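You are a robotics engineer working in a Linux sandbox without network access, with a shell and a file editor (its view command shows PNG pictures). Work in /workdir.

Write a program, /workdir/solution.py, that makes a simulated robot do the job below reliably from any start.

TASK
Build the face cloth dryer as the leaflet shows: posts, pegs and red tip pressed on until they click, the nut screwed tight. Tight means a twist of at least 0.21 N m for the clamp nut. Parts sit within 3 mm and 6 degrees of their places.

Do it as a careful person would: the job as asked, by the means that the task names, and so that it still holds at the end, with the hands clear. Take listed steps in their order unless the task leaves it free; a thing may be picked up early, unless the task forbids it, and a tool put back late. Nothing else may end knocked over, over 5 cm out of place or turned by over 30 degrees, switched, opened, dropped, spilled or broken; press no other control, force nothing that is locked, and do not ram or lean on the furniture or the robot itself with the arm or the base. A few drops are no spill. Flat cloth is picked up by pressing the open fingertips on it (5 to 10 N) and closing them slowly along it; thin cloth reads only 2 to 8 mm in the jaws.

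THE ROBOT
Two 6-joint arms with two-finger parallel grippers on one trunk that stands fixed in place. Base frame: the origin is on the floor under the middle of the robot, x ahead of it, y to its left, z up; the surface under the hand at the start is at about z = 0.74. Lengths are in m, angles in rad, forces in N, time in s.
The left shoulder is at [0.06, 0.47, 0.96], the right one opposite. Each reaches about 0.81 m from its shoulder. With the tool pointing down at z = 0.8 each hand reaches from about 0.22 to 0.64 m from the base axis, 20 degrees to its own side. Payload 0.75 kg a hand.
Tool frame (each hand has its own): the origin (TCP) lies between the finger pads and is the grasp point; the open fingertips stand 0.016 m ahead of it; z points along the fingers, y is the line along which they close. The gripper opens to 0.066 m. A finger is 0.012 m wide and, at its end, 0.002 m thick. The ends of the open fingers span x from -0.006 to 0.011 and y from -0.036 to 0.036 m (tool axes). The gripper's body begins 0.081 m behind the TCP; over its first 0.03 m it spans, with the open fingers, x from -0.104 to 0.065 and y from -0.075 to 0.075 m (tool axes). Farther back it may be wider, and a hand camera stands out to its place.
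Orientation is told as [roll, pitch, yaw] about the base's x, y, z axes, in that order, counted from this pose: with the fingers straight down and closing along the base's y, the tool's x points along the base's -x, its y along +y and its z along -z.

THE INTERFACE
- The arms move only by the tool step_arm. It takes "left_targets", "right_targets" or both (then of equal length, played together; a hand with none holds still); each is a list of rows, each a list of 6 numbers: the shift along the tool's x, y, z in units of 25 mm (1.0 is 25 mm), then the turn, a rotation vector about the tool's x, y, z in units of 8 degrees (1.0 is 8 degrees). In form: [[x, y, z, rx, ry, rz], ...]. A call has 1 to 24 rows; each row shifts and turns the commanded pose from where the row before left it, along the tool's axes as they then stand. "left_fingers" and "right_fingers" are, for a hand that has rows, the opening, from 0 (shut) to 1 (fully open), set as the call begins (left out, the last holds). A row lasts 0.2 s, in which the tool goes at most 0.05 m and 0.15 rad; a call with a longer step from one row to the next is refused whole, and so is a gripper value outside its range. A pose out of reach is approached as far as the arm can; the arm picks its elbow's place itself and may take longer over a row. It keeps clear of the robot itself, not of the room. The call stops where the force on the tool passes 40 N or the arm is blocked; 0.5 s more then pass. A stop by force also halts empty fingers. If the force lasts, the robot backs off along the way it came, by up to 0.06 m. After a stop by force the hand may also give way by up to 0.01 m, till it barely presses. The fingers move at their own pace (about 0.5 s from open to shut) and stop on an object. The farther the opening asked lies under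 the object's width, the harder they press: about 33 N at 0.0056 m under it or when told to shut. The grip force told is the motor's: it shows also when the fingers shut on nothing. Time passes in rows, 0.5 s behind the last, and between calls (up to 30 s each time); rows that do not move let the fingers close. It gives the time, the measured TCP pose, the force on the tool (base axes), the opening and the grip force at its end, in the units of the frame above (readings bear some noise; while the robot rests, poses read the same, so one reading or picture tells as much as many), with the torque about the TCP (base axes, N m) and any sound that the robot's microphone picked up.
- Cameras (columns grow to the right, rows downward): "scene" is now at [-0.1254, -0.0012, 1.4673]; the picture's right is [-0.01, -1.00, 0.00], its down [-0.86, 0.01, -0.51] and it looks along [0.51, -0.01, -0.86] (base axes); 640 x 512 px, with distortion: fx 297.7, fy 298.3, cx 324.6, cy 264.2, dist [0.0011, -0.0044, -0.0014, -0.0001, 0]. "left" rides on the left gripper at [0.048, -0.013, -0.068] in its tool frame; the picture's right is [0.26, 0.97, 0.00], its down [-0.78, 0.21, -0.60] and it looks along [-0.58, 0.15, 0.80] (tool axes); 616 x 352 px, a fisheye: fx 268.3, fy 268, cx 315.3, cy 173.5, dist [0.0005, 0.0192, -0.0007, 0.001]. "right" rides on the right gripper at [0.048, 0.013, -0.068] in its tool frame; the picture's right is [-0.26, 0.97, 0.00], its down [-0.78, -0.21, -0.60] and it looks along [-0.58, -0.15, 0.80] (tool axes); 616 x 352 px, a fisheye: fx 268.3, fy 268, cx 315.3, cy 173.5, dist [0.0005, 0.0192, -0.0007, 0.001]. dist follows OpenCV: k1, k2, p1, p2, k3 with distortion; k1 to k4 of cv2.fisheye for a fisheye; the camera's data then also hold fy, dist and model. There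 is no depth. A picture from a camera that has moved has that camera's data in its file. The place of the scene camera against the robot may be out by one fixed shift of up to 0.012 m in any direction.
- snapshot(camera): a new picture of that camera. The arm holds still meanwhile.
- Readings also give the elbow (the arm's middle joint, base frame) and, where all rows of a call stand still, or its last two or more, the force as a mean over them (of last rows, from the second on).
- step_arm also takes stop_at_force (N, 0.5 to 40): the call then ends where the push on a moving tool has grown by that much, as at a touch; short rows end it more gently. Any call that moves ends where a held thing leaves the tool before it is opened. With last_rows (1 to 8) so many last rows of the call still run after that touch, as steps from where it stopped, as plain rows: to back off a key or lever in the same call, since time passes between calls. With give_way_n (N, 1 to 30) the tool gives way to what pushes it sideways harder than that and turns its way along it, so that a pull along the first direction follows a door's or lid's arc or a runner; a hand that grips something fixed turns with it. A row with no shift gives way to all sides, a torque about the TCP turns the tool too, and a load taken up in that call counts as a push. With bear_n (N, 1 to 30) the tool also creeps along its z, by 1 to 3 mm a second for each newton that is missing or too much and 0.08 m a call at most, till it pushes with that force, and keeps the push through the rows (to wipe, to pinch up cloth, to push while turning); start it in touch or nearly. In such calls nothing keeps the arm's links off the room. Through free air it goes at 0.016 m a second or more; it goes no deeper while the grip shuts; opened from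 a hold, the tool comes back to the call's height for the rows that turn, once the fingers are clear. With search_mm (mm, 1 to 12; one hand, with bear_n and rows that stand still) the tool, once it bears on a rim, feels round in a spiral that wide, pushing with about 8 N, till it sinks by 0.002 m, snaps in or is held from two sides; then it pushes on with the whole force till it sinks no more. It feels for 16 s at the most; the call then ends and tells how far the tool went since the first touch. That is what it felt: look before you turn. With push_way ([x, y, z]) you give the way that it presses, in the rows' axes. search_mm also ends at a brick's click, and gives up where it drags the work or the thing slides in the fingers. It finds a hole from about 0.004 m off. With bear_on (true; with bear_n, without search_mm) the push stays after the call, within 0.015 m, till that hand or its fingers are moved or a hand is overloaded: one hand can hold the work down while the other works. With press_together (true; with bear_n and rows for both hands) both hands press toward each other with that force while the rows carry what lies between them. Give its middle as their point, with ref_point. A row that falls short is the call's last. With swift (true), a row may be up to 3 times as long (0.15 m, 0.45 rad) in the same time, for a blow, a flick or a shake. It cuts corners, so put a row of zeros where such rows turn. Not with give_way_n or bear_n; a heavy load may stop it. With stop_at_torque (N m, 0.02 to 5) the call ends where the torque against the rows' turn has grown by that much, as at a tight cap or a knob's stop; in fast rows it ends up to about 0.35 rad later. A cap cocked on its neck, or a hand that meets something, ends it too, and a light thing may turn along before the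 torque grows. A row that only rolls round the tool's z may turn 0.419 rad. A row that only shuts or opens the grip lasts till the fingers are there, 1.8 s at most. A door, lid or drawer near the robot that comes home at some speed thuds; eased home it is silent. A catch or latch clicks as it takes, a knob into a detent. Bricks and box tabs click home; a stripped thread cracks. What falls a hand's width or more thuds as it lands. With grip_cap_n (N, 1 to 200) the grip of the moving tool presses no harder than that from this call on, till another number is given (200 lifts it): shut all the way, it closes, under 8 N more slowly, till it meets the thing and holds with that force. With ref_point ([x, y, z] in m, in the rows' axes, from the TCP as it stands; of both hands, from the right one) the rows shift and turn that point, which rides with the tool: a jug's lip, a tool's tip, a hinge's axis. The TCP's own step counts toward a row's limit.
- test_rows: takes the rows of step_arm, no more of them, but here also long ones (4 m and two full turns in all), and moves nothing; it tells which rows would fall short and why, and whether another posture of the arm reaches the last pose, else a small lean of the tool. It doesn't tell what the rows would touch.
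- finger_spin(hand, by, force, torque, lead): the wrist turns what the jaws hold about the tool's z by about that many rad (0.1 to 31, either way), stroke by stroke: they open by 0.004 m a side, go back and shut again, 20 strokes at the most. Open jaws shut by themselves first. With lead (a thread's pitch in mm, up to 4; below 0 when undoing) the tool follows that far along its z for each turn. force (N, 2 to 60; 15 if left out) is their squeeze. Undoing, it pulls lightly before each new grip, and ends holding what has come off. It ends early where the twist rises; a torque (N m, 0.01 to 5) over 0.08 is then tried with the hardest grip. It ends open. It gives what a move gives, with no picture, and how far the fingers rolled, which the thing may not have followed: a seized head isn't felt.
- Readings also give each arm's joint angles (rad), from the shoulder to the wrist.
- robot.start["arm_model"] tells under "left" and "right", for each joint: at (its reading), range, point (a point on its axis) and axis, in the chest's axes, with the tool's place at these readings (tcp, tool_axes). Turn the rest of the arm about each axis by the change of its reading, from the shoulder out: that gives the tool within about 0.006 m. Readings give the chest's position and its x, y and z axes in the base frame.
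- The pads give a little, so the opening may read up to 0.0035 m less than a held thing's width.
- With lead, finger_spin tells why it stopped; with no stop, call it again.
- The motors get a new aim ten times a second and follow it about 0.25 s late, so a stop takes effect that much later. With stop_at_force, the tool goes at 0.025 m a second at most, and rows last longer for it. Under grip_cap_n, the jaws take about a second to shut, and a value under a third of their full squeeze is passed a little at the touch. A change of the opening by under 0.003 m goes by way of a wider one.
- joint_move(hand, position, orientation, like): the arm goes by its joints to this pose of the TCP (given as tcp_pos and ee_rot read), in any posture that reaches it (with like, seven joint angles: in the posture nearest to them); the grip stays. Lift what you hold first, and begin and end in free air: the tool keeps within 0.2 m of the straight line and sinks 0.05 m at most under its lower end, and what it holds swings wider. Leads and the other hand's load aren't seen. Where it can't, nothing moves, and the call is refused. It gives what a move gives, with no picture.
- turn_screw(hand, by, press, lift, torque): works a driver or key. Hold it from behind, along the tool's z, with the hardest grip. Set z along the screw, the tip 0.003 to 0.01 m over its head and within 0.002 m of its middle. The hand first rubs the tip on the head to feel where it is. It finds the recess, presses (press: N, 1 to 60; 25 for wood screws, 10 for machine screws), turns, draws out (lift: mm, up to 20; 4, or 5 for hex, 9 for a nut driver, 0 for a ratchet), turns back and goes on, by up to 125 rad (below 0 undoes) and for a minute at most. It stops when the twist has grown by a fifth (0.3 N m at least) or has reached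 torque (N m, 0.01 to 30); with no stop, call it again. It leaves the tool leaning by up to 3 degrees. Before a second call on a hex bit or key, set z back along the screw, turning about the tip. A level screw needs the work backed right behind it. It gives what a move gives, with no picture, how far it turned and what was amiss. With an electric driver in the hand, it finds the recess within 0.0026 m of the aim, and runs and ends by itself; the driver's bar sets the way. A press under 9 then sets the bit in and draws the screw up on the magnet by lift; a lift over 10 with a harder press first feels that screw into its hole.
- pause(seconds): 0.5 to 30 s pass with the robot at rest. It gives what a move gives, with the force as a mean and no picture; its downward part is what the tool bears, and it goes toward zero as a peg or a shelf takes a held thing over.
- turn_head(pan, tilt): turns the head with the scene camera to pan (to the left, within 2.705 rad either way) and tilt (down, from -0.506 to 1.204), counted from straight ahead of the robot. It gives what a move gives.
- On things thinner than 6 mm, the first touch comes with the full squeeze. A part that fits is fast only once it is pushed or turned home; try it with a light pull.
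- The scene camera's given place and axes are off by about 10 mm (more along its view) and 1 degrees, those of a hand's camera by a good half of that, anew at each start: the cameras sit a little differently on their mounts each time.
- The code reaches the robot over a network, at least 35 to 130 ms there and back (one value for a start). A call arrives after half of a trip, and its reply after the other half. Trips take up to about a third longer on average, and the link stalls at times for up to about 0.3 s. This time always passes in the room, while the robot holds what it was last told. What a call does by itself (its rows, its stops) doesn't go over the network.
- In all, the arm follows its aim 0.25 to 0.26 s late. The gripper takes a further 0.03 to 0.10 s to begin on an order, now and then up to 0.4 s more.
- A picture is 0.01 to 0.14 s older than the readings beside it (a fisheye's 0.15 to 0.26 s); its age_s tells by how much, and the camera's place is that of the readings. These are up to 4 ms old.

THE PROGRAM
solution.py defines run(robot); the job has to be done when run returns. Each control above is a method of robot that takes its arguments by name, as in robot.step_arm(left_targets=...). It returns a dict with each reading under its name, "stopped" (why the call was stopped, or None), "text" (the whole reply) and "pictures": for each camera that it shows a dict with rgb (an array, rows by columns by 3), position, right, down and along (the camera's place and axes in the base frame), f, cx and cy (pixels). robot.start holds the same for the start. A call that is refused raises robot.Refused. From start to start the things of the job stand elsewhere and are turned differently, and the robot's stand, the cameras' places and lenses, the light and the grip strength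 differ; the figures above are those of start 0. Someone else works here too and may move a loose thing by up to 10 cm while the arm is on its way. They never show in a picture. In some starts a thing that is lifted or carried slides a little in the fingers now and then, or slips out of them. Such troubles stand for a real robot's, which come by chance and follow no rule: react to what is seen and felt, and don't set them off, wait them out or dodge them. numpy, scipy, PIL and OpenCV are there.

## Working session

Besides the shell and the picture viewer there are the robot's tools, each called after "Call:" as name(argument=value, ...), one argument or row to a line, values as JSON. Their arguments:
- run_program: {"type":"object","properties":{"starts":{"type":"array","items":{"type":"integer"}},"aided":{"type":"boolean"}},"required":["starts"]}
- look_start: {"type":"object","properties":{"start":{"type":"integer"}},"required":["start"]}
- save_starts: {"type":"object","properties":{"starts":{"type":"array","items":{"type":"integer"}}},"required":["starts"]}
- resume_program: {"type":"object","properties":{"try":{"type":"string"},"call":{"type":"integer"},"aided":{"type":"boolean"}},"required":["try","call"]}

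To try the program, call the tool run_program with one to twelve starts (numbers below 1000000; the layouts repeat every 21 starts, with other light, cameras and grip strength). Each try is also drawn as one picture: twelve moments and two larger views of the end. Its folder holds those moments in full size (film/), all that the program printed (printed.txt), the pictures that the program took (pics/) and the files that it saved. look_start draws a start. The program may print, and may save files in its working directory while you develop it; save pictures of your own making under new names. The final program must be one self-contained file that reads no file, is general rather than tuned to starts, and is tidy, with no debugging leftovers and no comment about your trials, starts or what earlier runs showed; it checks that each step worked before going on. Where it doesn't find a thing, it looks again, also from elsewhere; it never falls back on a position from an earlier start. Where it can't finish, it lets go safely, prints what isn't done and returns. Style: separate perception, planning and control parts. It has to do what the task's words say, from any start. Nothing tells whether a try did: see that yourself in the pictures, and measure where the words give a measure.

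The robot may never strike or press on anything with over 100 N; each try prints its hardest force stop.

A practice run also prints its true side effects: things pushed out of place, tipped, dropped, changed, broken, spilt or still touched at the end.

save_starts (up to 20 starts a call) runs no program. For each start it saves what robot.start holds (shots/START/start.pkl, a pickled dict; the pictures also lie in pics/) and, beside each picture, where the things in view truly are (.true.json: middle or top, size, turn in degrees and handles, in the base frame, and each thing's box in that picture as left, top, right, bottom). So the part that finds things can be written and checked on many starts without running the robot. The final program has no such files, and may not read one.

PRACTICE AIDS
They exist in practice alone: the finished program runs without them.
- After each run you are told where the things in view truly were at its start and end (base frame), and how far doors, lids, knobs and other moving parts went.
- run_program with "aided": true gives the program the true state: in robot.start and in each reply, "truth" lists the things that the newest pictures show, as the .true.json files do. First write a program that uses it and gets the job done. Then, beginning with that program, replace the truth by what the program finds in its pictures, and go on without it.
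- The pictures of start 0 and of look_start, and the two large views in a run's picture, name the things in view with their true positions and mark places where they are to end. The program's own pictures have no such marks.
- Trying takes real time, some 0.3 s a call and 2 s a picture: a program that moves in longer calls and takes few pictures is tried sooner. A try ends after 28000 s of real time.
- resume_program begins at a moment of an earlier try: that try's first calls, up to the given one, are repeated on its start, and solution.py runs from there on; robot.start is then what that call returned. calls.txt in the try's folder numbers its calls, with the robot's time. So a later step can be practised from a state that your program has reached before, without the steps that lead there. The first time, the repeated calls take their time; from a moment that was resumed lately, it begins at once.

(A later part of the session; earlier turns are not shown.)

```bash
cd /workdir; cat src/k_task.py
```

```text
# ======================================================================
# The job
# ======================================================================

def note(*words):
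    print(*words)


def in_lane(part, lane):
    return part.kind.cloud.room(part.pose[None], lane, 9 * MM)[0] < 8 * MM


class Builder:
    PATIENCE = 12

    def __init__(self, robot):
        self.rng = np.random.default_rng(0)
        self.world = World(make_hands(robot.start))
        self.link = Link(robot, self.world.hands)
        self.planner = Planner(self.world, self.rng)
        self.mover = Mover(self.link, self.world, self.rng)
        self.scout = Scout(self.link, self.world, self.planner, self.mover, self.rng)
        self.servos, self.glances = self.mover.servos, []

    # ---- taking, handing over and putting down

    def close_on(self, hand, part, grip, width, gap, approach=None, span=None):
        """Bring the open fingers from where they hover to a grip, or askew of it to straddle a wider span, and shut them."""
        approach, span = (grip, width) if approach is None else (approach, span)
        servo, goal, self.glances = self.servos[hand], part.pose @ approach, []
        try:
            for back, step, tolerance in ((12, 12, [1.2, 1.2, 3]), (0, 5, [1.8, 1.8, 1.3])):
                if servo.line(goal @ shift(z=-back * MM), step * MM, span + 2 * gap if back else None):
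                    raise Trouble(f"the fingers are blocked on their way to the {part.name}")
                servo.settle(goal @ shift(z=-back * MM), np.array(tolerance) * MM, 2)
            miss = (inv(goal) @ hand.tool)[:3, 3]
            servo.fingers(0)
            note("  grip", part.name, hand.name, "miss", np.round(miss / MM, 1), "width %.1f/%.1f" % (hand.opening / MM, width / MM))
            if not width - 5 * MM < hand.opening < span + 3.5 * MM:
                raise Trouble(f"the fingers missed the {part.name}")
        except Trouble:
            part.failures += 1
            servo.fingers(max(span, hand.opening) + 2 * gap)
            servo.line(hand.tool @ shift(z=-self.planner.HOVER))
            raise
        hand.load, hand.grip, hand.width = part, grip @ shift(*miss * [1, 0, 1]), width

    def let_go(self, hand, gap=Kind.GAP):
        servo, hand.load = self.servos[hand], None
        servo.fingers(hand.width + 2 * gap)
        servo.line(hand.tool @ shift(z=-self.planner.BACK - 5 * MM))

    def as_expected(self, hand, part):
        """Measure a part that lies on the table from where a hand hovers; False if it lies otherwise than was thought."""
        expected, picture = part.pose, self.link.picture(hand)
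        earlier = [glance for seen, glance in self.glances if seen is part][-2:]
        self.scout.measure([picture] + earlier, {part: spread([3, 3, 1], [3, 3, 4])}, reconsider=True)
        share = support([picture], part, self.world.things(part))[0]
        self.glances.append((part, picture))
        note("  look", part.name, "%.2f" % share, fmt(offset(part.pose, expected)))
        if share < self.scout.PLAIN - 0.08 * part.doubts:
            part.pose, part.doubts, self.glances = expected, part.doubts + 1, []
            if part.colour:
                part.lose()
            raise Trouble(f"the {part.name} is not where it was seen")
        return not part.shape.differs(part.pose, expected)

    def take(self, part, choices, i):
        """Close on a part that lies on the table; False if that has to be planned anew."""
        hand = choices.hand
        approach, span, _, index = (column[i] for column in part.kind.approaches)
        part.pose = choices.poses[i]
        hover = part.pose @ approach @ shift(z=-self.planner.HOVER)
        q, narrow = hand.nearest(hover, choices.postures[i]), span + 2 * choices.gaps[i]
        roomy = gripper_room(hover[None], WIDE_OPEN, self.world.obstacles())[0] > 7 * MM
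        self.mover.make_room(hand, [q, choices.postures[i]])
        self.mover.travel(hand, q, WIDE_OPEN if roomy else narrow)
        if not self.as_expected(hand, part):
            return False
        self.close_on(hand, part, part.kind.grips[index], part.kind.widths[index], choices.gaps[i], approach, span)
        part.setbacks = 0
        return True

    def pick(self, part, choices, i):
        if not self.take(part, choices, i):
            return None
        hand = choices.hand
        self.servos[hand].line(raised(hand.tool, self.planner.LIFT + 3 * MM))
        return hand

    def put_down(self, hand, poses):
        """Put the held part down in one of these poses or, failing that, on a free place."""
        part, servo = hand.load, self.servos[hand]
        near = (spot for anyhow in (False, True)
                for spot in islice(self.planner.handy_spots(part, hand, self.world.foot.middle, anyhow=anyhow), 15))
        while True:
            choice = self.planner.placings(hand, part, poses, joining=False, held=True) if len(poses) else None
            if choice and np.isfinite(choice.costs[0]):
                break
            poses = next(near, None)
            if poses is None:
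                raise Trouble(f"there is no place for the {part.name}")
        q = hand.nearest(raised(choice.poses[0], self.planner.LIFT) @ hand.grip, choice.postures[0])
        self.mover.make_room(hand, [q, choice.postures[0]])
        self.mover.travel(hand, q)
        servo.line(raised(choice.poses[0], 7 * MM) @ hand.grip)
        servo.line(raised(choice.poses[0], -2 * MM) @ hand.grip, step=3 * MM)
        rested = shift(*(part.middle - apply(choice.poses[0], part.shape.middle)) * [1, 1, 0]) @ choice.poses[0]
        self.let_go(hand, choice.gaps[0])
        part.pose = rested
        if self.scout.measure([self.link.picture(hand)], {part: spread([4, 4, 1], [3, 3, 6])})[0] < self.scout.SURE:
            part.pose = rested

    def hand_over(self, giver, costs, copies):
        """Pass the held part to the other hand, in the cheapest of its grips that both arms can meet for."""
        part, taker = giver.load, giver.other
        kind = part.kind
        for i in varied(kind.grips, costs + 0.3 * part.failures * self.rng.random(len(costs)), 8):
            grip = kind.shape.copies[copies[i]] @ kind.grips[i]
            meeting = self.planner.meeting(giver, grip)
            if meeting:
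                break
        else:
            raise Trouble(f"the hands cannot meet to pass the {part.name}")
        self.mover.make_room(giver, [meeting[0]])
        self.mover.travel(giver, meeting[0])
        hover = taker.nearest(part.pose @ grip @ shift(z=-self.planner.HOVER), meeting[1])
        self.mover.travel(taker, hover, 50 * MM, may_send_away=False)
        pictures = [self.link.picture(giver), self.link.picture(taker)]
        before = part.pose
        share, = self.scout.measure(pictures, {part: held_doubt(giver) + spread(2.5, 0.5)}, anchor=1, reconsider=True)
        note("  meet", part.name, "%.2f" % share, np.round(offset(part.pose, before) / ([MM] * 3 + [DEG] * 3), 1))
        if share < self.scout.FAINT:
            part.pose, part.failures = before, part.failures + 1
            raise Trouble(f"the {part.name} is not seen in the {giver.name} hand")
        giver.grip = inv(part.pose) @ giver.tool
        if part.shape.differs(part.pose, before) and np.linalg.norm(offset(part.pose, before)[3:]) > 0.4:
            return giver
        part.pose = part.pose @ kind.shape.copies[copies[i]]
        giver.grip = inv(part.pose) @ giver.tool
        self.close_on(taker, part, kind.grips[i], kind.widths[i], kind.GAP)
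        self.let_go(giver)
        return taker

    def fetch(self, parts, places):
        """Get one of these like parts into a hand, in a grip that is fit for joining it at one of the places."""
        planner, kind = self.planner, parts[0].kind
        goals = [parent.pose @ seat for parent, seat in places]
        levels = planner.prospects(parts[0], goals)
        hand, handovers = next((hand for hand in self.world.hands if hand.load), None), 0
        for _ in range(10):
            if not hand:
                known = [part for part in parts if part.pose is not None and not part.parent]
                if not known:
                    raise Trouble(f"no {parts[0].name} is to be found")
                cost, part, choices, i = planner.best_pick(known, levels[-1])
                note(" pick", parts[0].name, "%.2f" % cost, choices and choices.hand.name,
                     [[round(float(level[h].min()), 2) for h in self.world.hands] for level in levels])
                if kind.stands and cost > planner.REGRASP + 0.5:
                    if self.ferry(known[0], levels[0], cost):
                        continue
                if not np.isfinite(cost) or part.failures % 3 == 2:
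                    if self.drag(part if np.isfinite(cost) else known[0]):
                        continue
                if not np.isfinite(cost):
                    raise Trouble(f"there is no way to take the {parts[0].name}")
                hand, handovers = self.pick(part, choices, i), 0
                continue
            direct = planner.placings(hand, hand.load, goals, joining=True, held=True).costs[0]
            if kind.stands:
                return hand
            costs, copies = planner.partners(kind, hand.grip, hand.width)
            costs = costs + planner.HANDOVER + kind.weakness + levels[1 if handovers % 3 == 0 else 0][hand.other]
            note("  direct %.2f handover %.2f" % (direct, costs.min()))
            if np.isfinite(direct) and direct <= costs.min() + 0.2:
                return hand
            hand, handovers = self.hand_over(hand, costs, copies), handovers + 1
        raise Trouble(f"the {parts[0].name} could not be brought into a good grip")

    def move(self, part, poses, choices, i):
        hand = self.pick(part, choices, i)
        if hand:
            self.put_down(hand, poses)

    def ferry(self, part, onward, direct_cost=np.inf):
        """Move a part to where it is easier to take, if that is worth it."""
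        for cost, poses in self.planner.ferry_spots(part, onward):
            first, choices, i = self.planner.best_move(part, poses)
            note("  ferry %.2f + %.2f" % (first, cost))
            if 0.5 * first + self.planner.REGRASP + cost < direct_cost:
                self.move(part, poses, choices, i)
                return True
        return False

    def drag(self, part):
        """Draw a part that is hard to take to a better place, with the shut fingertips pressed on it; False if there is no way."""
        plan = self.planner.dragging(part)
        if not plan:
            return False
        hand, q, tool, way = plan
        servo, expected, hover = self.servos[hand], part.middle, hand.nearest(raised(tool, self.planner.LIFT), q)
        self.mover.make_room(hand, [hover, q])
        self.mover.travel(hand, hover, 30 * MM)
        if not self.as_expected(hand, part):
            return True
        tool = shift(*part.middle - expected) @ tool
        note("  drag", part.name, part.middle, way, q)
        servo.line(raised(tool, 8 * MM), opening=0.0)
        servo.settle(raised(tool, 8 * MM), np.array([1.5, 1.5, 3]) * MM, 2)
        servo.line(tool, 3 * MM)
        servo.press(tool[:3, 3], -np.outer([2, 4, 4], EZ), -np.outer([1, 1, 1], EZ))
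        note("  pressed", fmt(offset(hand.tool, tool)))
        servo.line(shift(*way) @ hand.tool, 5 * MM, force=1.5 * unit(way) - 4 * EZ)
        note("  dragged", fmt(offset(hand.tool, tool)))
        servo.line(raised(hand.tool, self.planner.LIFT))
        part.pose, part.failures = shift(*way / 2) @ part.pose, 0
        part.lose()
        self.scout.search_missing(part.name)
        return True

    # ---- making room for the dryer

    def tidy(self, part, dryer, lane):
        """Move a part if it lies in the foot's lane, or if it would be hard to take once the dryer stands."""
        world, planner, kind = self.world, self.planner, part.kind
        anyhow = onward = {hand: np.zeros(len(kind.grips)) for hand in world.hands}
        with world.imagining(dryer, part.name):
            if kind.stands:
                onward = planner.prospects(part, [dryer[part.name][0].pose])[0]

        def later(poses=None):
            with world.imagining(dryer, part.name):
                return planner.best_pick([part], onward, poses)[0] - min(costs.min() for costs in onward.values())

        for _ in range(5):
            if part.pose is None:
                return
            now, then, blocking = planner.best_pick([part], anyhow)[0], later(), in_lane(part, lane)
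            if now > 2 and min(hand.reach(part.middle) for hand in world.hands) > 0.66 and self.drag(part):
                continue
            if not blocking and (then < 1 or then < now + 0.7):
                return
            note(" tidy", part.name, part.middle, "lane" if blocking else "later %.1f" % then)
            receiver = min(world.hands, key=lambda hand: onward[hand].min() + 10 * hand.reach(part.middle))
            best = (np.inf,)
            for poses in islice(planner.handy_spots(part, receiver, dryer["foot"][0].middle, lane), 8):
                if not kind.stands or later(poses) < (2 if blocking else min(2, then - 0.6)):
                    best = min(best, (*planner.best_move(part, poses), poses), key=lambda option: option[0])
                if best[0] < 1:
                    break
            if np.isfinite(best[0]):
                hand = self.pick(part, *best[1:3])
                if hand:
                    with world.imagining(dryer, part.name):
                        choice = planner.placings(hand, part, best[3], joining=False, held=True)
                    self.put_down(hand, choice.poses[:1] if np.isfinite(choice.costs[0]) else best[3])
                continue
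            own = {receiver: anyhow[receiver], receiver.other: anyhow[receiver] + np.inf}
            if not ((blocking or then > 2.5) and self.ferry(part, own, planner.best_pick([part], own)[0] + planner.REGRASP)):
                return

    def place_foot(self):
        """Slide the foot to where both hands can work on it, once the way is clear."""
        world, foot = self.world, self.world.foot
        for attempt in range(7):
            site = self.planner.foot_site() if attempt < 6 else foot.pose[:3, 3]
            note("site", site, "from", foot.pose[:3, 3], [round(float(h.reach(site)), 3) for h in world.hands])
            way = (site - foot.pose[:3, 3]) * [1, 1, 0]
            lane = [foot.moved(shift(*way * share) @ foot.pose) for share in np.linspace(0.1, 1, 10)]
            there = np.linalg.norm(way) < 5 * MM
            if there or not attempt or any(in_lane(part, lane) for part in world.loose()):
                for part in world.loose():
                    self.tidy(part, world.finished(site), lane)
            if there:
                return
            if not any(in_lane(part, lane) for part in world.loose()):
                self.slide_foot(way)
< truncated lines 280-355 >
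...nd in sorted(world.hands, key=lambda hand: not hand.load):
            try:
                if hand.load:
                    self.put_down(hand, [])
                self.mover.rest(hand)
            except Exception as trouble:
                print(f"the {hand.name} arm stays where it is:", trouble)
        undone = [f"{name} ({len(places)} to go)" for name, places in world.open_steps()]
        undone += [part.fault for part in world.built() if part.fault]
        print("not done: " + ", ".join(undone) if undone else "the dryer is built")

    def build(self):
        troubles = 0
        while troubles < self.PATIENCE:
            try:
                if troubles:
                    self.recover()
                if not self.next_step():
                    break
                troubles = 0
            except Exception as trouble:
                print("trying again:", trouble)
                note(traceback.format_exc()) if not isinstance(trouble, Trouble) else None
                troubles += 1
        self.finish()


def fmt(twist):
    return np.round(twist / ([MM] * 3 + [DEG] * 3), 1)


class Joining:
    """Puts the part that a hand holds on its seat, while the other hand watches."""

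    PECKS = np.array([[0, 0], [0, 0], [1, 0], [-1, 0], [0, 1], [0, -1], [2, 0], [-2, 0]]) * 1.2 * MM

    def __init__(self, builder, hand, places):
        self.builder, self.hand, self.part, self.servo = builder, hand, hand.load, builder.servos[hand]
        self.kind, self.world, self.link = self.part.kind, builder.world, builder.link
        self.choice = builder.planner.placings(hand, self.part, [parent.pose @ seat for parent, seat in places], joining=True, held=True)
        if not np.isfinite(self.choice.costs[0]):
            raise Trouble(f"the {self.part.name} cannot be joined in this grip")
        self.parent = places[self.choice.which[0]][0]
        self.seat = inv(self.parent.pose) @ self.choice.poses[0]
        self.watched, self.clicks, self.aside = False, self.link.clicks, np.zeros(2)

    @property
    def home(self):
        return self.parent.pose @ self.seat

    def tool_at(self, height):
        return self.home @ shift(*self.aside, height) @ self.hand.grip

    def astray(self):
        """The twist from the seat to the part, in the seat's axes."""
        return offset(inv(self.home) @ self.part.pose, np.eye(4))

    @property
    def fast(self):
        return self.link.clicks > self.clicks

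    @property
    def inside(self):
        astray = self.astray()
        return np.linalg.norm(astray[:2]) < 4 * MM and astray[2] < self.kind.entry - 3 * MM and np.linalg.norm(astray[3:5]) < 10 * DEG

    @property
    def done(self):
        return self.fast if self.kind.clicks else self.astray()[2] < self.kind.slack

    # ---- looking

    def pictures(self):
        return [self.link.picture(eye) for eye in (self.hand, self.hand.other)[:1 + self.watched]]

    def look(self, pictures, doubts, guesses=None):
        """Measure the part and its counterpart against each other; tell whether both are confirmed.

        Of the fits with each of the doubts from each of the guesses, a later one has to be plainly better to be preferred.
        """
        hand, part, scout = self.hand, self.part, self.builder.scout
        post, hub = (self.world.parts[name][0] for name in ("threaded post", "hub"))
        guide = together([post, hub] if hub.parent and self.parent in (post, hub) else [self.parent])
        before, was, fits = part.pose, guide.pose, []
        if self.inside and not guesses:
            part.pose = shift(*self.home[:3, :2] @ -self.astray()[:2]) @ before
            fits.append((scout.measure_joined(pictures, part, guide), part.pose, guide.pose))
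        for doubt, guess in product(doubts, guesses or [before]):
            part.pose, guide.pose = guess, was
            shares = scout.measure(pictures, {part: doubt, guide: spread([2.5, 2.5, 2], [0.8, 0.8, 3])})
            fits.append((shares, part.pose, guide.pose))
        note("  fits", *[np.round(fit[0], 2) for fit in fits]) if len(fits) > 1 else None
        shares, part.pose, guide.pose = fits[np.argmax([sum(fit[0]) - 0.04 * i for i, fit in enumerate(fits)])]
        seen = min(shares[:1 + self.watched]) > Scout.SURE
        note("  moved", fmt(offset(part.pose, before)))
        if seen:
            self.world.correct(guide.members[0], guide.pose)
        else:
            part.pose = before
        if hand.load:
            hand.grip = inv(part.pose) @ hand.tool
        note("  joint", np.round(shares, 2), fmt(offset(guide.pose, was)), "astray", fmt(self.astray()))
        return seen

    def confirm(self, pictures=None):
        """Look at the held part, and once more with wider doubts if that does not do."""
        hand, part = self.hand, self.part
        pictures, doubt = pictures or self.pictures(), square_up(hand)
        pads = hand.tool @ shift(*FINGERTIP - EZ * 4 * MM)
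        turned = [pads @ frame(ry(angle * DEG)) @ inv(pads) @ part.pose for angle in (20, -20, 40, -40)]
        if not (self.look(pictures, [doubt / 16, doubt]) or self.look(pictures, [4 * doubt, 9 * held_doubt(hand)])
                or self.look(pictures, [doubt], turned)):
            raise Trouble(f"the {part.name} and the {self.parent.name} are not seen as expected")
        if np.linalg.norm(self.astray()[3:]) > 25 * DEG:
            raise Trouble(f"the {part.name} has turned in the fingers")
        tool = self.tool_at(0)
        roomy = gripper_room(tool[None], hand.width, self.world.obstacles(part))[0] > -0.7 * MM
        if not (self.inside or roomy and np.isfinite(hand.strain(hand.nearest(tool, hand.joints)))):
            raise Trouble(f"the {part.name} cannot be joined as it lies in the fingers")

    def check(self):
        """Look for the part in its joint, once the fingers are off it."""
        part, pictures = self.part, self.pictures()
        guesses = [part.pose] * (part.pose is not None) + [self.home @ shift(z=self.kind.entry * share) for share in (0.1, 0.6, 1)]
        for guess in guesses:
            part.pose = guess
            if self.look(pictures, [spread([2, 2, 4], [2, 2, 4])]) and np.linalg.norm(self.astray()[:2]) < 4 * MM:
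                break
        else:
            part.pose = self.home
            if not self.fast:
                part.lose()
                raise Trouble(f"the {part.name} is not on its seat")
        note("  RESULT", part.name, "clicks", self.link.clicks - self.clicks, fmt(self.astray()))

    # ---- moving

    def sweep(self):
        """The postures that the arm takes at work, with the first at the joint's mouth and the last well over it."""
        return [self.hand.nearest(T, self.choice.postures[0]) for T in
                (self.tool_at(self.kind.entry), self.tool_at(0), self.tool_at(0) @ shift(z=-Planner.BACK),
                 self.tool_at(self.kind.lift))]

    def approach(self):
        hand, mover, postures = self.hand, self.builder.mover, self.sweep()
        mover.make_room(hand, postures)
        mover.travel(hand, postures[-1])
        points = apply(self.home, grid([-0.006, -0.006, 0.004], [0.006, 0.006, self.kind.entry + 0.016], 0.012).reshape(-1, 3))
        self.watched = self.builder.scout.watch(hand.other, points, hand, postures)
        pictures = self.pictures()
        if self.parent.name == "arm":
            self.builder.scout.measure_crown(pictures)
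        self.confirm(pictures)

    def hover(self, height, tolerance):
        """Come to a height over the seat, centred to within the tolerance."""
        self.servo.settle(self.tool_at(height), np.array([tolerance, tolerance, 2 * MM]), 4, inv(self.hand.grip)[:3, 3])

    def push(self, height, force):
        """Bear toward a height over the seat while the push leans round in a circle, so that the bevels guide the part."""
        around, axes = np.vstack([np.c_[regular(10, 1.0), np.zeros(10)], np.zeros((2, 3))]), self.home[:3, :3].T
        forces = min(0.3 * force, 2.5) * around - force * EZ
        self.servo.press(self.part.pose[:3, 3], forces @ axes, (around - EZ) @ axes, self.tool_at(height))
        note("  push %2d" % force, fmt(self.astray()))

    def enter(self):
        """Set the part on the mouth of the joint and push; tell whether it went in."""
        entry = self.kind.entry
        self.hover(entry + 3.5 * MM, 0.8 * MM)
        note("  hover  ", fmt(self.astray()), np.round(self.aside / MM, 1))
        self.clicks = self.link.clicks
        self.servo.touch(self.tool_at(entry - 2 * MM), np.array([0.5, 0.5, 1.5]) * MM, inv(self.hand.grip)[:3, 3])
        note("  touch  ", fmt(self.astray()))
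        for force in (4, 8):
            self.push(entry - 2 * MM, force)
            if self.fast or self.astray()[2] < entry - 4 * MM:
                return True
        return False

    def insert(self):
        """Try where the joint is seen, then round about; most of all along the line of sight, where pictures tell least."""
        kind, eye = self.kind, self.hand.other if self.watched else self.hand
        if kind.clear > kind.entry:
            self.servo.line(self.tool_at(kind.clear + 8 * MM))
            self.confirm()
            self.hover(kind.clear + 4 * MM, 1.2 * MM)
        x, y, _ = apply(inv(self.home), (eye.tool @ eye.rig.mount)[:3, 3])
        for peck in self.PECKS:
            self.aside = rz(np.arctan2(y, x))[:2, :2] @ peck
            self.servo.line(self.tool_at(kind.entry + 7 * MM))
            self.confirm()
            if self.enter():
                return
        raise Trouble(f"the {self.part.name} does not go in")

    def drive(self, forces):
        """Push the part down to its seat, harder only where it sticks, and on till it clicks if it is one that does."""
        level = 0
        for _ in range(10):
            height = self.astray()[2]
            self.push(max(height - 6 * MM, 0), forces[level])
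            if self.fast if self.kind.clicks else level and self.astray()[2] < 2 * MM:
                break
            level += self.astray()[2] > height - 1.5 * MM or self.astray()[2] < 3 * MM
            if level == len(forces) or self.astray()[2] < -3 * MM:
                break
        self.servo.relax()

    def fasten(self):
        """Drive the part home; harder only once it is seen to be in its joint, for it may slide or turn in the fingers."""
        for forces in ((4,) if self.kind.clicks else (4, 8), (8, 13), (13, 19, 26)):
            if not self.fast:
                self.drive(forces)
            if self.fast:
                return
            self.confirm()
            if not self.inside:
                raise Trouble(f"the {self.part.name} has missed its joint")
            if self.done:
                return

    def run(self):
        builder, hand, part, gap = self.builder, self.hand, self.part, self.choice.gaps[0]
        self.approach()
        for attempt in range(4):
            try:
                builder.close_on(hand, part, shift(z=MM) @ hand.grip, hand.width, gap) if attempt else self.insert()
                self.fasten()
            except Trouble as trouble:
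                if hand.load and not self.fast and (self.kind.clicks or not self.inside):
                    self.servo.line(raised(hand.tool, self.kind.lift - self.astray()[2]), 5 * MM)
                    raise
                print(trouble)
            builder.let_go(hand, gap)
            self.check()
            if self.done:
                break
        else:
            part.fault = f"the {part.name} is not surely home"
        part.parent, part.seat = self.parent, self.seat
        if part.name == "hub":
            self.parent.pose = part.pose @ inv(self.seat)


class Screwing(Joining):
    """Sets the nut on its thread, runs it down with a light grip and turns it tight with a firm one."""

    TIGHT, TORQUE = 0.29, 0.33
    LIGHT_GRIP, FULL_GRIP = 10, 200
    fast = done = False

    def sweep(self):
        postures = super().sweep()
        return postures[:1] + [q + [0, 0, 0, 0, 0, roll] for q in postures[:2] for roll in np.arange(1, 8) * np.pi / 4] + postures[1:]

    def roll_range(self):
        """How far the wrist can roll back and on from where it is."""
        rolls, q = np.arange(0, 3.0, 0.05), self.hand.joints
        free = np.isfinite(self.hand.strain(np.c_[np.tile(q[:5] + [0, 0, 0, 0, 0.02], (len(rolls), 1)), rolls]))
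        return np.array([-1, 1]) * rolls[free].max(initial=1.0) - q[5]

    def bear(self):
        down = -self.home[None, :3, 2].repeat(2, 0)
        self.servo.press(self.part.pose[:3, 3], 3 * down, down)

    def regrip(self):
        """Let go, roll back, look, and take the nut lightly with the wrist's axis on the rod's."""
        hand, part, servo = self.hand, self.part, self.servo
        servo.relax()
        hand.load = None
        servo.fingers(hand.width + 16 * MM)
        servo.roll(self.roll_range()[0])
        if not self.look(self.pictures(), [spread([1, 1, 3], [1.5, 1.5, 1])]):
            raise Trouble("the nut is not seen on its thread")
        upright = turn_onto(hand.tool[:3, 2], -self.home[:3, 2]) @ hand.tool[:3, :3]
        tip = EZ * FINGERTIP[2]
        goal = frame(upright, apply(self.home, EZ * (self.astray()[2] + 4.5 * MM))) @ shift(*-tip)
        servo.settle(goal, np.array([0.8, 0.8, 1.3]) * MM, 4, tip)
        servo.fingers(0, grip_cap_n=self.LIGHT_GRIP)
        note("  regrip", fmt(offset(goal, hand.tool)), "%.1f" % (hand.opening / MM))
        hand.load, hand.grip = part, inv(part.pose) @ hand.tool

    def tighten(self):
        """Turn slowly with a firm grip; tell whether the nut then withstands the torque."""
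        self.servo.fingers(0, grip_cap_n=self.FULL_GRIP)
        for _ in range(4):
            if self.roll_range()[1] > 0.6 and self.servo.roll(0.5, 0.025, stop_at_torque=self.TORQUE):
                if self.servo.twist(self.TIGHT):
                    return True
            note("  slow", self.hand.joints[5], self.link.reading[self.hand.name + "_wrist_torque"])
        return False

    def fasten(self):
        hand, servo = self.hand, self.servo
        if not self.fast:
            self.drive((4, 8))
        try:
            for _ in range(14):
                self.bear()
                self.fast = True
                stopped = servo.roll(self.roll_range()[1], stop_at_torque=0.15)
                note("  STROKE", stopped, hand.joints[5], fmt(self.astray()), self.link.reading[hand.name + "_wrist_torque"])
                self.done = bool(stopped) and self.astray()[2] < 5.5 * MM and self.tighten()
                if self.done:
                    break
                self.regrip()
            servo.relax()
        finally:
            servo.fingers(hand.width + 2 * Kind.GAP, grip_cap_n=self.FULL_GRIP)
            hand.load = None
        for arm in self.world.parts["arm"]:
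            arm.pose = arm.parent.pose @ arm.seat if arm.parent else arm.pose


def run(robot):
    Builder(robot).build()
```

```bash
cd /workdir/dev; (timeout 400 python fake.py 024_start2 few > /workdir/v/fake.txt 2>&1 &) ; timeout 500 python mock.py 10 12 2>&1 | tail -12; sleep 5; tail -5 /workdir/v/fake.txt
```

```text
10 15s 20c open [('dish', 1)] meets 0 looks 0 hits [] ["'NoneType' object has no attribute 'pose'", 'not done: dish (1 to go), short post (1 to go), coupler (1 to go), threaded post (1 to go), hub (1 to go), arm (6 to go), cover (1 to go), nut (1 to go), red tip (1 to go), peg (6 to go)']
12 13s 7c open [('dish', 1)] meets 0 looks 0 hits [] ["'NoneType' object has no attribute 'pose'", 'not done: dish (1 to go), short post (1 to go), coupler (1 to go), threaded post (1 to go), hub (1 to go), arm (6 to go), cover (1 to go), nut (1 to go), red tip (1 to go), peg (6 to go)']
```

```bash
cd /workdir; sed -n 278,358p src/k_task.py; cat dev/harness.py; cat dev/build.py
```

```text
            if not any(in_lane(part, lane) for part in world.loose()):
                self.slide_foot(way)

    def slide_foot(self, way):
        foot, best = self.world.foot, (np.inf,)
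        for hand in self.world.hands:
            choices = self.planner.pickings(hand, foot)
            costs, postures = choices.costs + foot.kind.flaws, choices.postures
            for share in np.linspace(0.1, 1, 10):
                ends = shift(*way * share) @ choices.poses @ foot.kind.grips
                postures, before = hand.nearest(ends, postures), postures
                costs += np.where(np.abs(postures - before).max(1) < 0.4, 0.15 * hand.strain(postures), np.inf)
            costs += np.where(gripper_room(ends, WIDE_OPEN, self.world.obstacles(foot)) > 5 * MM, 0, np.inf)
            best = min(best, (costs.min(), choices, costs.argmin()), key=lambda option: option[0])
        if not np.isfinite(best[0]):
            raise Trouble("no hand can slide the foot")
        if not self.take(foot, *best[1:]):
            return
        hand = best[1].hand
        servo, goal, level = self.servos[hand], shift(*way) @ hand.tool, foot.pose
        try:
            servo.line(goal)
            for force in np.arange(4, 22, 1.5):
                left = (goal - hand.tool)[:3, 3] * [1, 1, 0]
                if left @ unit(way) < 3 * MM or servo.press(foot.middle, force * unit([way] * 2), unit([left] * 2), goal):
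                    break
            servo.relax()
        finally:
            self.let_go(hand, 8 * MM)
            foot.pose = shift(*(foot.pose[:2, 3] - level[:2, 3])) @ level
        share, = self.scout.measure([self.link.picture(hand)], {foot: spread([5, 5, 0.5], [0.2, 0.2, 12])})
        note("  foot %.2f" % share, foot.pose[:3, 3])
        if share < self.scout.FAINT:
            foot.lose()
            raise Trouble("the foot is not where it was slid to")

    # ---- joining

    def add(self, name, places):
        """Join one more part of this name at one of the places."""
        hand = self.fetch(self.world.parts[name], places)
        (Screwing if name == "nut" else Joining)(self, hand, places).run()

    # ---- the whole job

    def next_step(self):
        """Do the next thing that the leaflet asks for; False if there is none."""
        world = self.world
        if not world.surveyed:
            self.scout.survey()
            world.surveyed = True
        elif not world.foot_placed:
            self.place_foot()
            world.foot_placed = True
        elif world.open_steps():
            self.add(*world.open_steps()[0])
        else:
            return False
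        return True

    def recover(self):
        """Put down what is not wanted or keeps failing in its present grip, and look for what is missing."""
        world = self.world
        if world.surveyed and world.open_steps():
            wanted = world.open_steps()[0][0] if world.foot_placed else "foot"
            for hand in world.hands:
                if hand.load:
                    hand.load.setbacks += 1
                    if hand.load.name != wanted or hand.load.setbacks % 4 == 0:
                        self.put_down(hand, [])
            self.scout.search_missing(wanted)
            if world.foot.pose is None:
                raise Trouble("the foot is not to be found")

    def finish(self):
        """Leave the hands empty and clear, and tell what is not done."""
        world = self.world
        for hand in sorted(world.hands, key=lambda hand: not hand.load):
            try:
                if hand.load:
                    self.put_down(hand, [])
"""dev: runs the Builder with logging, checkpoints and resume"""
import sys; sys.path.insert(0,'/workdir/dev')
import os; os.environ['OPENBLAS_NUM_THREADS']='1'
import core, traceback
from core import *
cv2.setNumThreads(1)
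class Counter(Log):
    n=0; B=None
    def __getattr__(s,name):
        f=Log.__getattr__(s,name)
        def g(**k):
            s.n+=1; r=f(**k)
            if s.B: pickle.dump((s.n,[(v.aim,v.aim_known) for v in s.B.servos.values()]),s._a); s._a.flush()
            return r
        return g
def state(B):
    W=B.world; parts=[p for ps in W.parts.values() for p in ps]
    return dict(parts=[(p.name,p.pose,parts.index(p.parent) if p.parent else None,p.seat,p.failures) for p in parts],flags=(W.surveyed,W.foot_placed),bias=[list(B.link.biases[h]) for h in W.hands],
        fix=[b.pose for b in (W.table,W.board,W.rack,W.leaflet)],edge=W.front_edge,
        hands=[(h.rig.nominal_mount,h.rig.chain.shoulder,h.rig.errors,h.rig.white,parts.index(h.load) if h.load else None,h.grip,h.width,B.servos[h].aim,B.servos[h].aim_known,h.joints,h.opening) for h in W.hands])
def restore(B,S):
    W=B.world; parts=[p for ps in W.parts.values() for p in ps]
    for p,(n,T,par,seat,f) in zip(parts,S['parts']): p.pose,p.parent,p.seat,p.failures=T,None if par is None else parts[par],seat,f
    for b,T in zip((W.table,W.board,W.rack,W.leaflet),S['fix']): b.pose=T
    W.set_table(W.table.pose); W.surveyed,W.foot_placed=S.get('flags',(True,True))
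    for h,b in zip(W.hands,S.get('bias',[])): B.link.biases[h]=list(b)
    for h,x in zip(W.hands,S['hands']):
        h.rig.nominal_mount,h.rig.chain.shoulder,h.rig.errors,h.rig.white,l,h.grip,h.width,B.servos[h].aim,B.servos[h].aim_known,h.joints,h.opening=x; h.load=None if l is None else parts[l]
        B.scout.lenses[h].refresh()
class Fake:
    Refused=Exception
    def __init__(s,start): s.start=start
def offline(d,tag):
    S=pickle.load(open(f'{d}/ck_{tag}.pkl','rb')); B=Builder(Fake(S['start'])); restore(B,S); return B
def begin(robot,ck=None):
    robot=Counter(robot); out=open('notes.txt','w',buffering=1)
    core.note=lambda *w:print('[%d %.0fs %.0fc]'%(robot.n,robot.last['time'],time.process_time()),*w,file=out)
    core.print=lambda *w,**k:core.note('!!',*w)
    S=ck and pickle.load(open(ck,'rb'))
    if S: robot.start=S['start']; robot.n=S['n']
    open('n0','w').write(str(robot.n)); B=Builder(robot)
    if S: restore(B,S)
    robot.B=B; robot._a=open('aims.pkl','wb')
    def save(tag): pickle.dump(dict(state(B),start=robot.start,n=robot.n),open(f'ck_{tag}.pkl','wb')); core.note('CHECK',tag)
    B.save=save; fits=open('fits.pkl','wb'); m=B.scout.measure
    def measure(pictures,doubts,**k):
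        before=state(B); r=m(pictures,doubts,**k); parts=[p for ps in B.world.parts.values() for p in ps]
        pickle.dump(dict(n=robot.n,before=before,after=state(B),doubts={parts.index(b.members[0]):c for b,c in doubts.items()},groups={parts.index(b.members[0]):([parts.index(m) for m in b.members],b.pose) for b in doubts if b not in parts},k=k,pics=[([h.rig for h in B.world.hands].index(p.rig),p.joints_read,p.opening,p.jitter) for p in pictures],r=r),fits); fits.flush(); return r
    B.scout.measure=measure
    return B
class Halt(BaseException): pass
def stages(robot,ck=None,until=None,limit=2600,skip=(),few=False):
    """run the job from a checkpoint, saving one after each step"""
    B=begin(robot,ck); W=B.world; step=B.next_step; core.STEPS[:]=[s for s in STEPS if s[0] not in skip]
    if few:
        core.STEPS[5]=('arm','hub',STEPS[5][2][::3]); o=W.open_steps
        W.open_steps=lambda:[(n,q) for n,p in o() for q in [[x for x in p if n!='peg' or x[0].parent]] if q]
    def next_step():
        if B.link.reading['time']>limit: raise Halt('time')
        name='survey' if not W.surveyed else 'foot' if not W.foot_placed else W.open_steps()[0][0] if W.open_steps() else None
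        try: r=step()
        except Trouble: B.save('trouble%d'%B.link.robot.n); raise
        if name:
            tag=name.replace(' ','')+(str(sum(p.parent is not None for p in W.parts[name])) if name not in ('survey','foot') else ''); B.save(tag)
            if tag==until: raise Halt('until')
        return r
    B.next_step=next_step
    try: B.build()
    except Halt as e: core.note('HALT',e)
    except Exception: core.note(traceback.format_exc()); print(traceback.format_exc()[-200:])
    print('open:',[(n,len(p)) for n,p in W.open_steps()][:2])
    return B
"""build.py [OUT]: joins the src modules into one file, without the dev notes"""
import ast,glob,sys,re
HEAD='''"""Builds the face cloth dryer as its leaflet shows.

The parts are known by their shapes. The hand cameras survey the table, which also calibrates both arms,
and each part is found by its colour and measured by its edges. The foot is slid to where both hands can
work on it. Then, in the leaflet's order, each part is picked up, passed to the other hand if it needs
another grip, and guided onto its seat while the other hand watches. A step counts as done only after a
click, a twist that the nut withstands, or a picture of the part on its seat.

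Sections: geometry, kinematics, shapes, perception, planning, control, looking, and the job itself.
Lengths are in m and angles in rad, unless marked as mm or degrees.
"""

'''
text=''.join(open(f).read() for f in sorted(glob.glob('/workdir/src/[a-z]_*.py')))
lines=text.splitlines(True); drop=set()
isnote=lambda v:isinstance(v,ast.Call) and getattr(v.func,'id','')=='note'
for n in ast.walk(ast.parse(text)):
    if isinstance(n,ast.Expr) and (isnote(n.value) or isinstance(n.value,ast.IfExp) and isnote(n.value.body)): drop|=set(range(n.lineno-1,n.end_lineno))
    if isinstance(n,ast.FunctionDef) and n.name in ('note','fmt'): drop|=set(range(n.lineno-1,n.end_lineno+2))
out=HEAD+''.join(l for i,l in enumerate(lines) if i not in drop)
tree=ast.parse(out); assert not re.search(r'\b(note|fmt|extra)\(|traceback',out)
for f in ast.walk(tree):
    if isinstance(f,ast.FunctionDef):
        names=[n for n in ast.walk(f) if isinstance(n,ast.Name)]
        un={n.id for n in names if isinstance(n.ctx,ast.Store)}-{n.id for n in names if isinstance(n.ctx,ast.Load)}-{'_'}
        un|={a.arg for a in f.args.args}-{n.id for n in names}-{'self'}
        if un: print('unused in',f.name,un)
    if isinstance(f,(ast.FunctionDef,ast.ClassDef)) and not f.name.startswith('__') and f.name!='run' and len(re.findall(r'\b%s\b'%f.name,out))<2: print('never used:',f.name)
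open(sys.argv[1] if len(sys.argv)>1 else '/workdir/solution.py','w').write(out)
print(out.count('\n'),'lines; longest',max(map(len,out.splitlines())),'; over 130:',sum(len(l)>130 for l in out.splitlines()))
```

```bash
cd /workdir/dev; cat mock.py; ls /workdir/v/mock* 2>/dev/null; sleep 45; tail -5 /workdir/v/fake.txt
```

```text
"""kinematic mock: mock.py START... ; log in /workdir/v/mock_N.txt"""
from harness import *
def mocked(s,tag='w',d='/workdir/v'):
    B=offline(d,'%s%s'%(tag,s)); W=B.world; T=[0]; B.T=T; B.worst=[]
    B.width=0
    def put(sv,q):
        h=sv.hand; h.joints=q
        if h.load: h.load.pose=h.tool@inv(h.grip)
    for sv in B.servos.values():
        sv.dead_band=lambda q:np.zeros((2,6)); sv.forget_aim(); sv.aim_known=True
        def play(aims,opening=None,sv=sv,**k):
            h=sv.hand; way=np.vstack([np.linspace(a,b,int(np.abs(b-a)@h.SWEEP/.006)+2) for a,b in zip([sv.aim]+list(aims),aims)])
            if opening is not None: h.opening=opening
            ob=[b for b in W.obstacles(h.load,h.other.load,B.target)+h.other.bodies()]
            tools=h.tools(way); r=h.link_room(way,ob,gripper_room(tools,h.opening,ob))
            if r.min()<-2*MM:
                i=r.argmin(); who=[b.name for b in ob if h.link_room(way[i:i+1],[b],gripper_room(tools[i:i+1],h.opening,[b]))[0]<-.5*MM]; core.note('## HIT',h.name,who,'%.1f'%(r.min()/MM)); B.worst.append(who[0])
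            if not np.isfinite(h.strain(way)).all(): core.note('## STRAIN',h.name,way[~np.isfinite(h.strain(way))][0])
            T[0]+=.6+.2*sum(max(1,np.abs(b-a).max()/.135) for a,b in zip([sv.aim]+list(aims),aims)); sv.aim=aims[-1]; put(sv,aims[-1])
        def jump(aim,sv=sv): play([aim],sv=sv); sv.aim_known=True; return True
        def fingers(o,sv=sv,**k): sv.hand.opening=o or B.width; T[0]+=1.2
        def press(*a,**k): T[0]+=1
        def roll(a,step=.4,sv=sv,**k):
            sv._play([sv.aim+[0,0,0,0,0,a]]); return 'torque' if k else None
        sv._play,sv._jump,sv.fingers,sv.press,sv.roll=play,jump,fingers,press,roll
    def push(J,h,f):
        J.servo.line(J.tool_at(max(h-4*MM,0))); T[0]+=2; B.link.clicks+=h<4*MM and J.kind.clicks
    core.Joining.push=push; B.link.reading={h+'_wrist_torque':0 for h in ('left','right')}
    B.target=None; c=B.close_on
    def close_on(hand,part,g,w,*a): B.width,B.target=w,part; return c(hand,part,g,w,*a)
    B.close_on=close_on
    def picture(h): T[0]+=.3
    B.scout.measure_crown=lambda p:None; core.Screwing.tighten=lambda s:True; core.Joining.pictures=lambda s:[None]
    def check(s): s.part.pose=s.home
    core.Joining.check=check
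    def drag(part):
        plan=B.planner.dragging(part); core.note("DRAG",part.name,part.middle,plan and plan[3])
        if plan: part.pose=shift(*plan[3])@part.pose
        return bool(plan)
    B.drag=drag; W.surveyed=True; W.foot_placed=False
    B.link.picture=picture; B.scout.measure=lambda p,d,**k:[.9]*len(d); B.scout.search_missing=lambda *a:None
    return B
if __name__=='__main__':
  for s in sys.argv[1:]:
    out=open('/workdir/v/mock_%s.txt'%s,'w',buffering=1); B=mocked(s); W=B.world; t0=time.process_time(); tr=[]; B.PATIENCE=3
    core.note=lambda *w:print('[%.0fs %.0fc]'%(B.T[0],time.process_time()-t0),*w,file=out)
    def pr(*w): core.note('!!',*w); tr.append(str(w[-1])); pickle.dump(dict(state(B),start=B.link.robot.start,n=0),open('/workdir/v/ck_t%s.pkl'%s,'wb'))
    core.print=pr
    try: B.build()
    except Exception: core.note(traceback.format_exc()); tr.append(traceback.format_exc()[-200:])
    txt=open('/workdir/v/mock_%s.txt'%s).read()
    print(s,'%.0fs %.0fc'%(B.T[0],time.process_time()-t0),'open',[(n,len(p)) for n,p in W.open_steps()][:1],'meets',txt.count('meet '),'looks',txt.count('look '),'hits',B.worst,sorted(set(tr)),flush=True)
/workdir/v/mock_1.txt
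/workdir/v/mock_10.txt
/workdir/v/mock_11.txt
/workdir/v/mock_12.txt
/workdir/v/mock_2.txt
/workdir/v/mock_3.txt
/workdir/v/mock_4.txt
/workdir/v/mock_5.txt
/workdir/v/mock_6.txt
/workdir/v/mock_7.txt
/workdir/v/mock_8.txt
/workdir/v/mock_9.txt
    eye = picture.pose[:3, 3]
          ^^^^^^^^^^^^
AttributeError: 'NoneType' object has no attribute 'pose'

[37s] !! not done: dish (1 to go), short post (1 to go), coupler (1 to go), threaded post (1 to go), hub (1 to go), arm (2 to go), cover (1 to go), nut (1 to go), red tip (1 to go)
```

```bash
cd /workdir/dev; sed -i 's/^    B.link.picture=picture; /    core.support=lambda *a,**k:[.9]; B.link.picture=picture; /' mock.py; cat fake.py; tail -30 /workdir/v/fake.txt | head -24
```

```text
"""fake.py RUN [few]: replays a logged survey, then drives the real control code on a crude contact-free robot"""
from harness import *
class Sim:
    class Refused(Exception): pass
    def __init__(s,d): s.L=load(d); s.start=s.L[0][2]; s.i=1; s.live=False; s.t=0; s.rng=np.random.default_rng(1); s.width=0; s.strokes=0
    def go_live(s,B):
        s.live=True; s.B=B; s.q={h.name:h.joints.copy() for h in B.world.hands}; s.aim={h.name:B.servos[h].aim.copy() for h in B.world.hands}; s.op={h.name:h.opening for h in B.world.hands}; s.H={h.name:h for h in B.world.hands}
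        for h in B.world.hands: B.link.biases[h]=[np.zeros(3)]
    def band(s,h,q):
        sv=s.B.servos[s.H[h]]; return sv.dead_band(q)-sv.learnt+np.array([1,-2,3,1,-1,1])*1e-3
    def move(s,h,aim,noise):
        s.aim[h]=aim; d,u=s.band(h,s.q[h]); s.q[h]=np.clip(s.q[h],aim+noise-u,aim+noise-d)
    def reply(s,**k):
        r=dict(stopped=None,text='',time=s.t); r.update(k)
        for h,H in s.H.items():
            T=H.rig.chain.tool(s.q[h]); r.update({h+'_tcp_pos':T[:3,3],h+'_ee_rot':Rotation.from_matrix(T[:3,:3]@UPRIGHT).as_euler('xyz'),h+'_opening':s.op[h],h+'_joint angles':np.insert(s.q[h]*mirror(h),2,0),h+'_wrist_torque':[0,0,0]})
        return r
    def __getattr__(s,name):
        def f(**k):
            if not s.live:
                n,_,r=s.L[s.i]; s.i+=1; assert n==name,(n,name); return r
            noise=s.rng.normal(size=6)*1.5e-3
            if name=='joint_move':
                h=k['hand']; s.t+=.8; s.move(h,np.delete(k['like'],2)*mirror(h),noise); return s.reply()
            h='left' if 'left_targets' in k else 'right'; rows=np.array(k[h+'_targets']); ch=s.H[h].rig.chain; stopped=None
            assert len(rows)<=24 and np.isfinite(rows).all()
            if 'stop_at_torque' in k:
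                s.strokes+=1
                if s.strokes>2: rows=rows[:2]; stopped='torque'
            for r in rows:
                assert np.linalg.norm(r[:3])*.025<=.05 and np.linalg.norm(r[3:])*8*DEG<=(.15 if np.any(r[:5]) else .419),r
                s.move(h,ch.nearest(ch.tool(s.aim[h])@frame(rot(r[3:]*8*DEG),r[:3]*.025),s.aim[h]),noise)
            if h+'_fingers' in k: s.op[h]=k[h+'_fingers']*.066 or s.width
            s.t+=.6+.2*len(rows); return s.reply(stopped=stopped,heard='snap' if len(rows)==12 and s.B.near_home() else None)
        return f
if __name__=='__main__':
    os.chdir('/tmp'); R=Sim(glob.glob('/workdir/runs/%s*'%sys.argv[1])[0]); B=Builder(R); W=B.world; out=open('/workdir/v/fake.txt','w',buffering=1)
    core.note=lambda *w:print('[%.0fs]'%R.t,*w,file=out); core.print=lambda *w:core.note('!!',*w); core.extra=lambda r:None
    B.scout._search=lambda *a:None; B.scout.survey(); W.surveyed=True; R.go_live(B); print('missing',[p.name for p in B.scout.missing()])
    scene=B.scout.overview; B.link.scene_picture=lambda rig:scene; B.link.picture=lambda h:None; Joining.pictures=lambda s:[None]; B.scout.measure=lambda p,d,**k:[.9]*len(d)
    c=B.close_on
    def close_on(hand,part,g,w,*a): R.width=w; return c(hand,part,g,w,*a)
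    B.close_on=close_on; J=[None]; i0=Joining.__init__
    def init(s,*a): i0(s,*a); J[0]=s
    Joining.__init__=init; B.near_home=lambda:J[0] and J[0].kind.clicks and J[0].astray()[2]<6*MM
    def check(s): s.part.pose=s.home
    tg=Screwing.tighten; Screwing.tighten=lambda s:tg(s) or True; B.scout.measure_crown=lambda p:together(W.above(W.parts["threaded post"][0]))
    Joining.check=check; Joining.inside=True
    if len(sys.argv)>2:
        core.STEPS[5]=('arm','hub',STEPS[5][2][::3]); o=W.open_steps
        W.open_steps=lambda:[(n,q) for n,p in o() for q in [[x for x in p if n!='peg' or x[0].parent]] if q]
    B.PATIENCE=4; B.scout.search_missing('dish'); B.build(); print(R.t,[(n,len(p)) for n,p in W.open_steps()])
[32s] Traceback (most recent call last):
  File "/workdir/src/k_task.py", line 372, in build
    if not self.next_step():
           ~~~~~~~~~~~~~~^^
  File "/workdir/src/k_task.py", line 330, in next_step
    self.place_foot()
    ~~~~~~~~~~~~~~~^^
  File "/workdir/src/k_task.py", line 275, in place_foot
    self.tidy(part, world.finished(site), lane)
    ~~~~~~~~~^^^^^^^^^^^^^^^^^^^^^^^^^^^^^^^^^^
  File "/workdir/src/k_task.py", line 254, in tidy
    hand = self.pick(part, *best[1:3])
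  File "/workdir/src/k_task.py", line 87, in pick
    if not self.take(part, choices, i):
           ~~~~~~~~~^^^^^^^^^^^^^^^^^^
  File "/workdir/src/k_task.py", line 80, in take
    if not self.as_expected(hand, part):
           ~~~~~~~~~~~~~~~~^^^^^^^^^^^^
  File "/workdir/src/k_task.py", line 60, in as_expected
    share = support([picture], part, self.world.things(part))[0]
            ~~~~~~~^^^^^^^^^^^^^^^^^^^^^^^^^^^^^^^^^^^^^^^^^^
  File "/workdir/src/d_vision.py", line 479, in support
    edges = Edges(picture, body.shape, body.pose, in_the_way(picture, body, others))
                                                  ~~~~~~~~~~^^^^^^^^^^^^^^^^^^^^^^^
```

```bash
cd /workdir/dev; sed -i 's/^    scene=B.scout.overview; /    core.support=lambda *a,**k:[.9]; scene=B.scout.overview; /' fake.py; (timeout 400 python fake.py 024_start2 few > /workdir/v/fake.out 2>&1 &) ; timeout 500 python mock.py 10 12 2>&1 | tail -12; cat /workdir/v/fake.out; tail -3 /workdir/v/fake.txt
```

```text
10 1304s 139c open [] meets 14 looks 31 hits [] ['the dryer is built']
12 1247s 124c open [] meets 13 looks 30 hits [] ['the dryer is built']
missing []
697.4000000000002 []
[683s]   push  4 [-0.5 -1.6  0.1 -0.2  1.   0.1]
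[686s]   push  4 [-0.9 -0.1 -8.4 -0.1  1.   0.1]
[697s] !! the dryer is built
```

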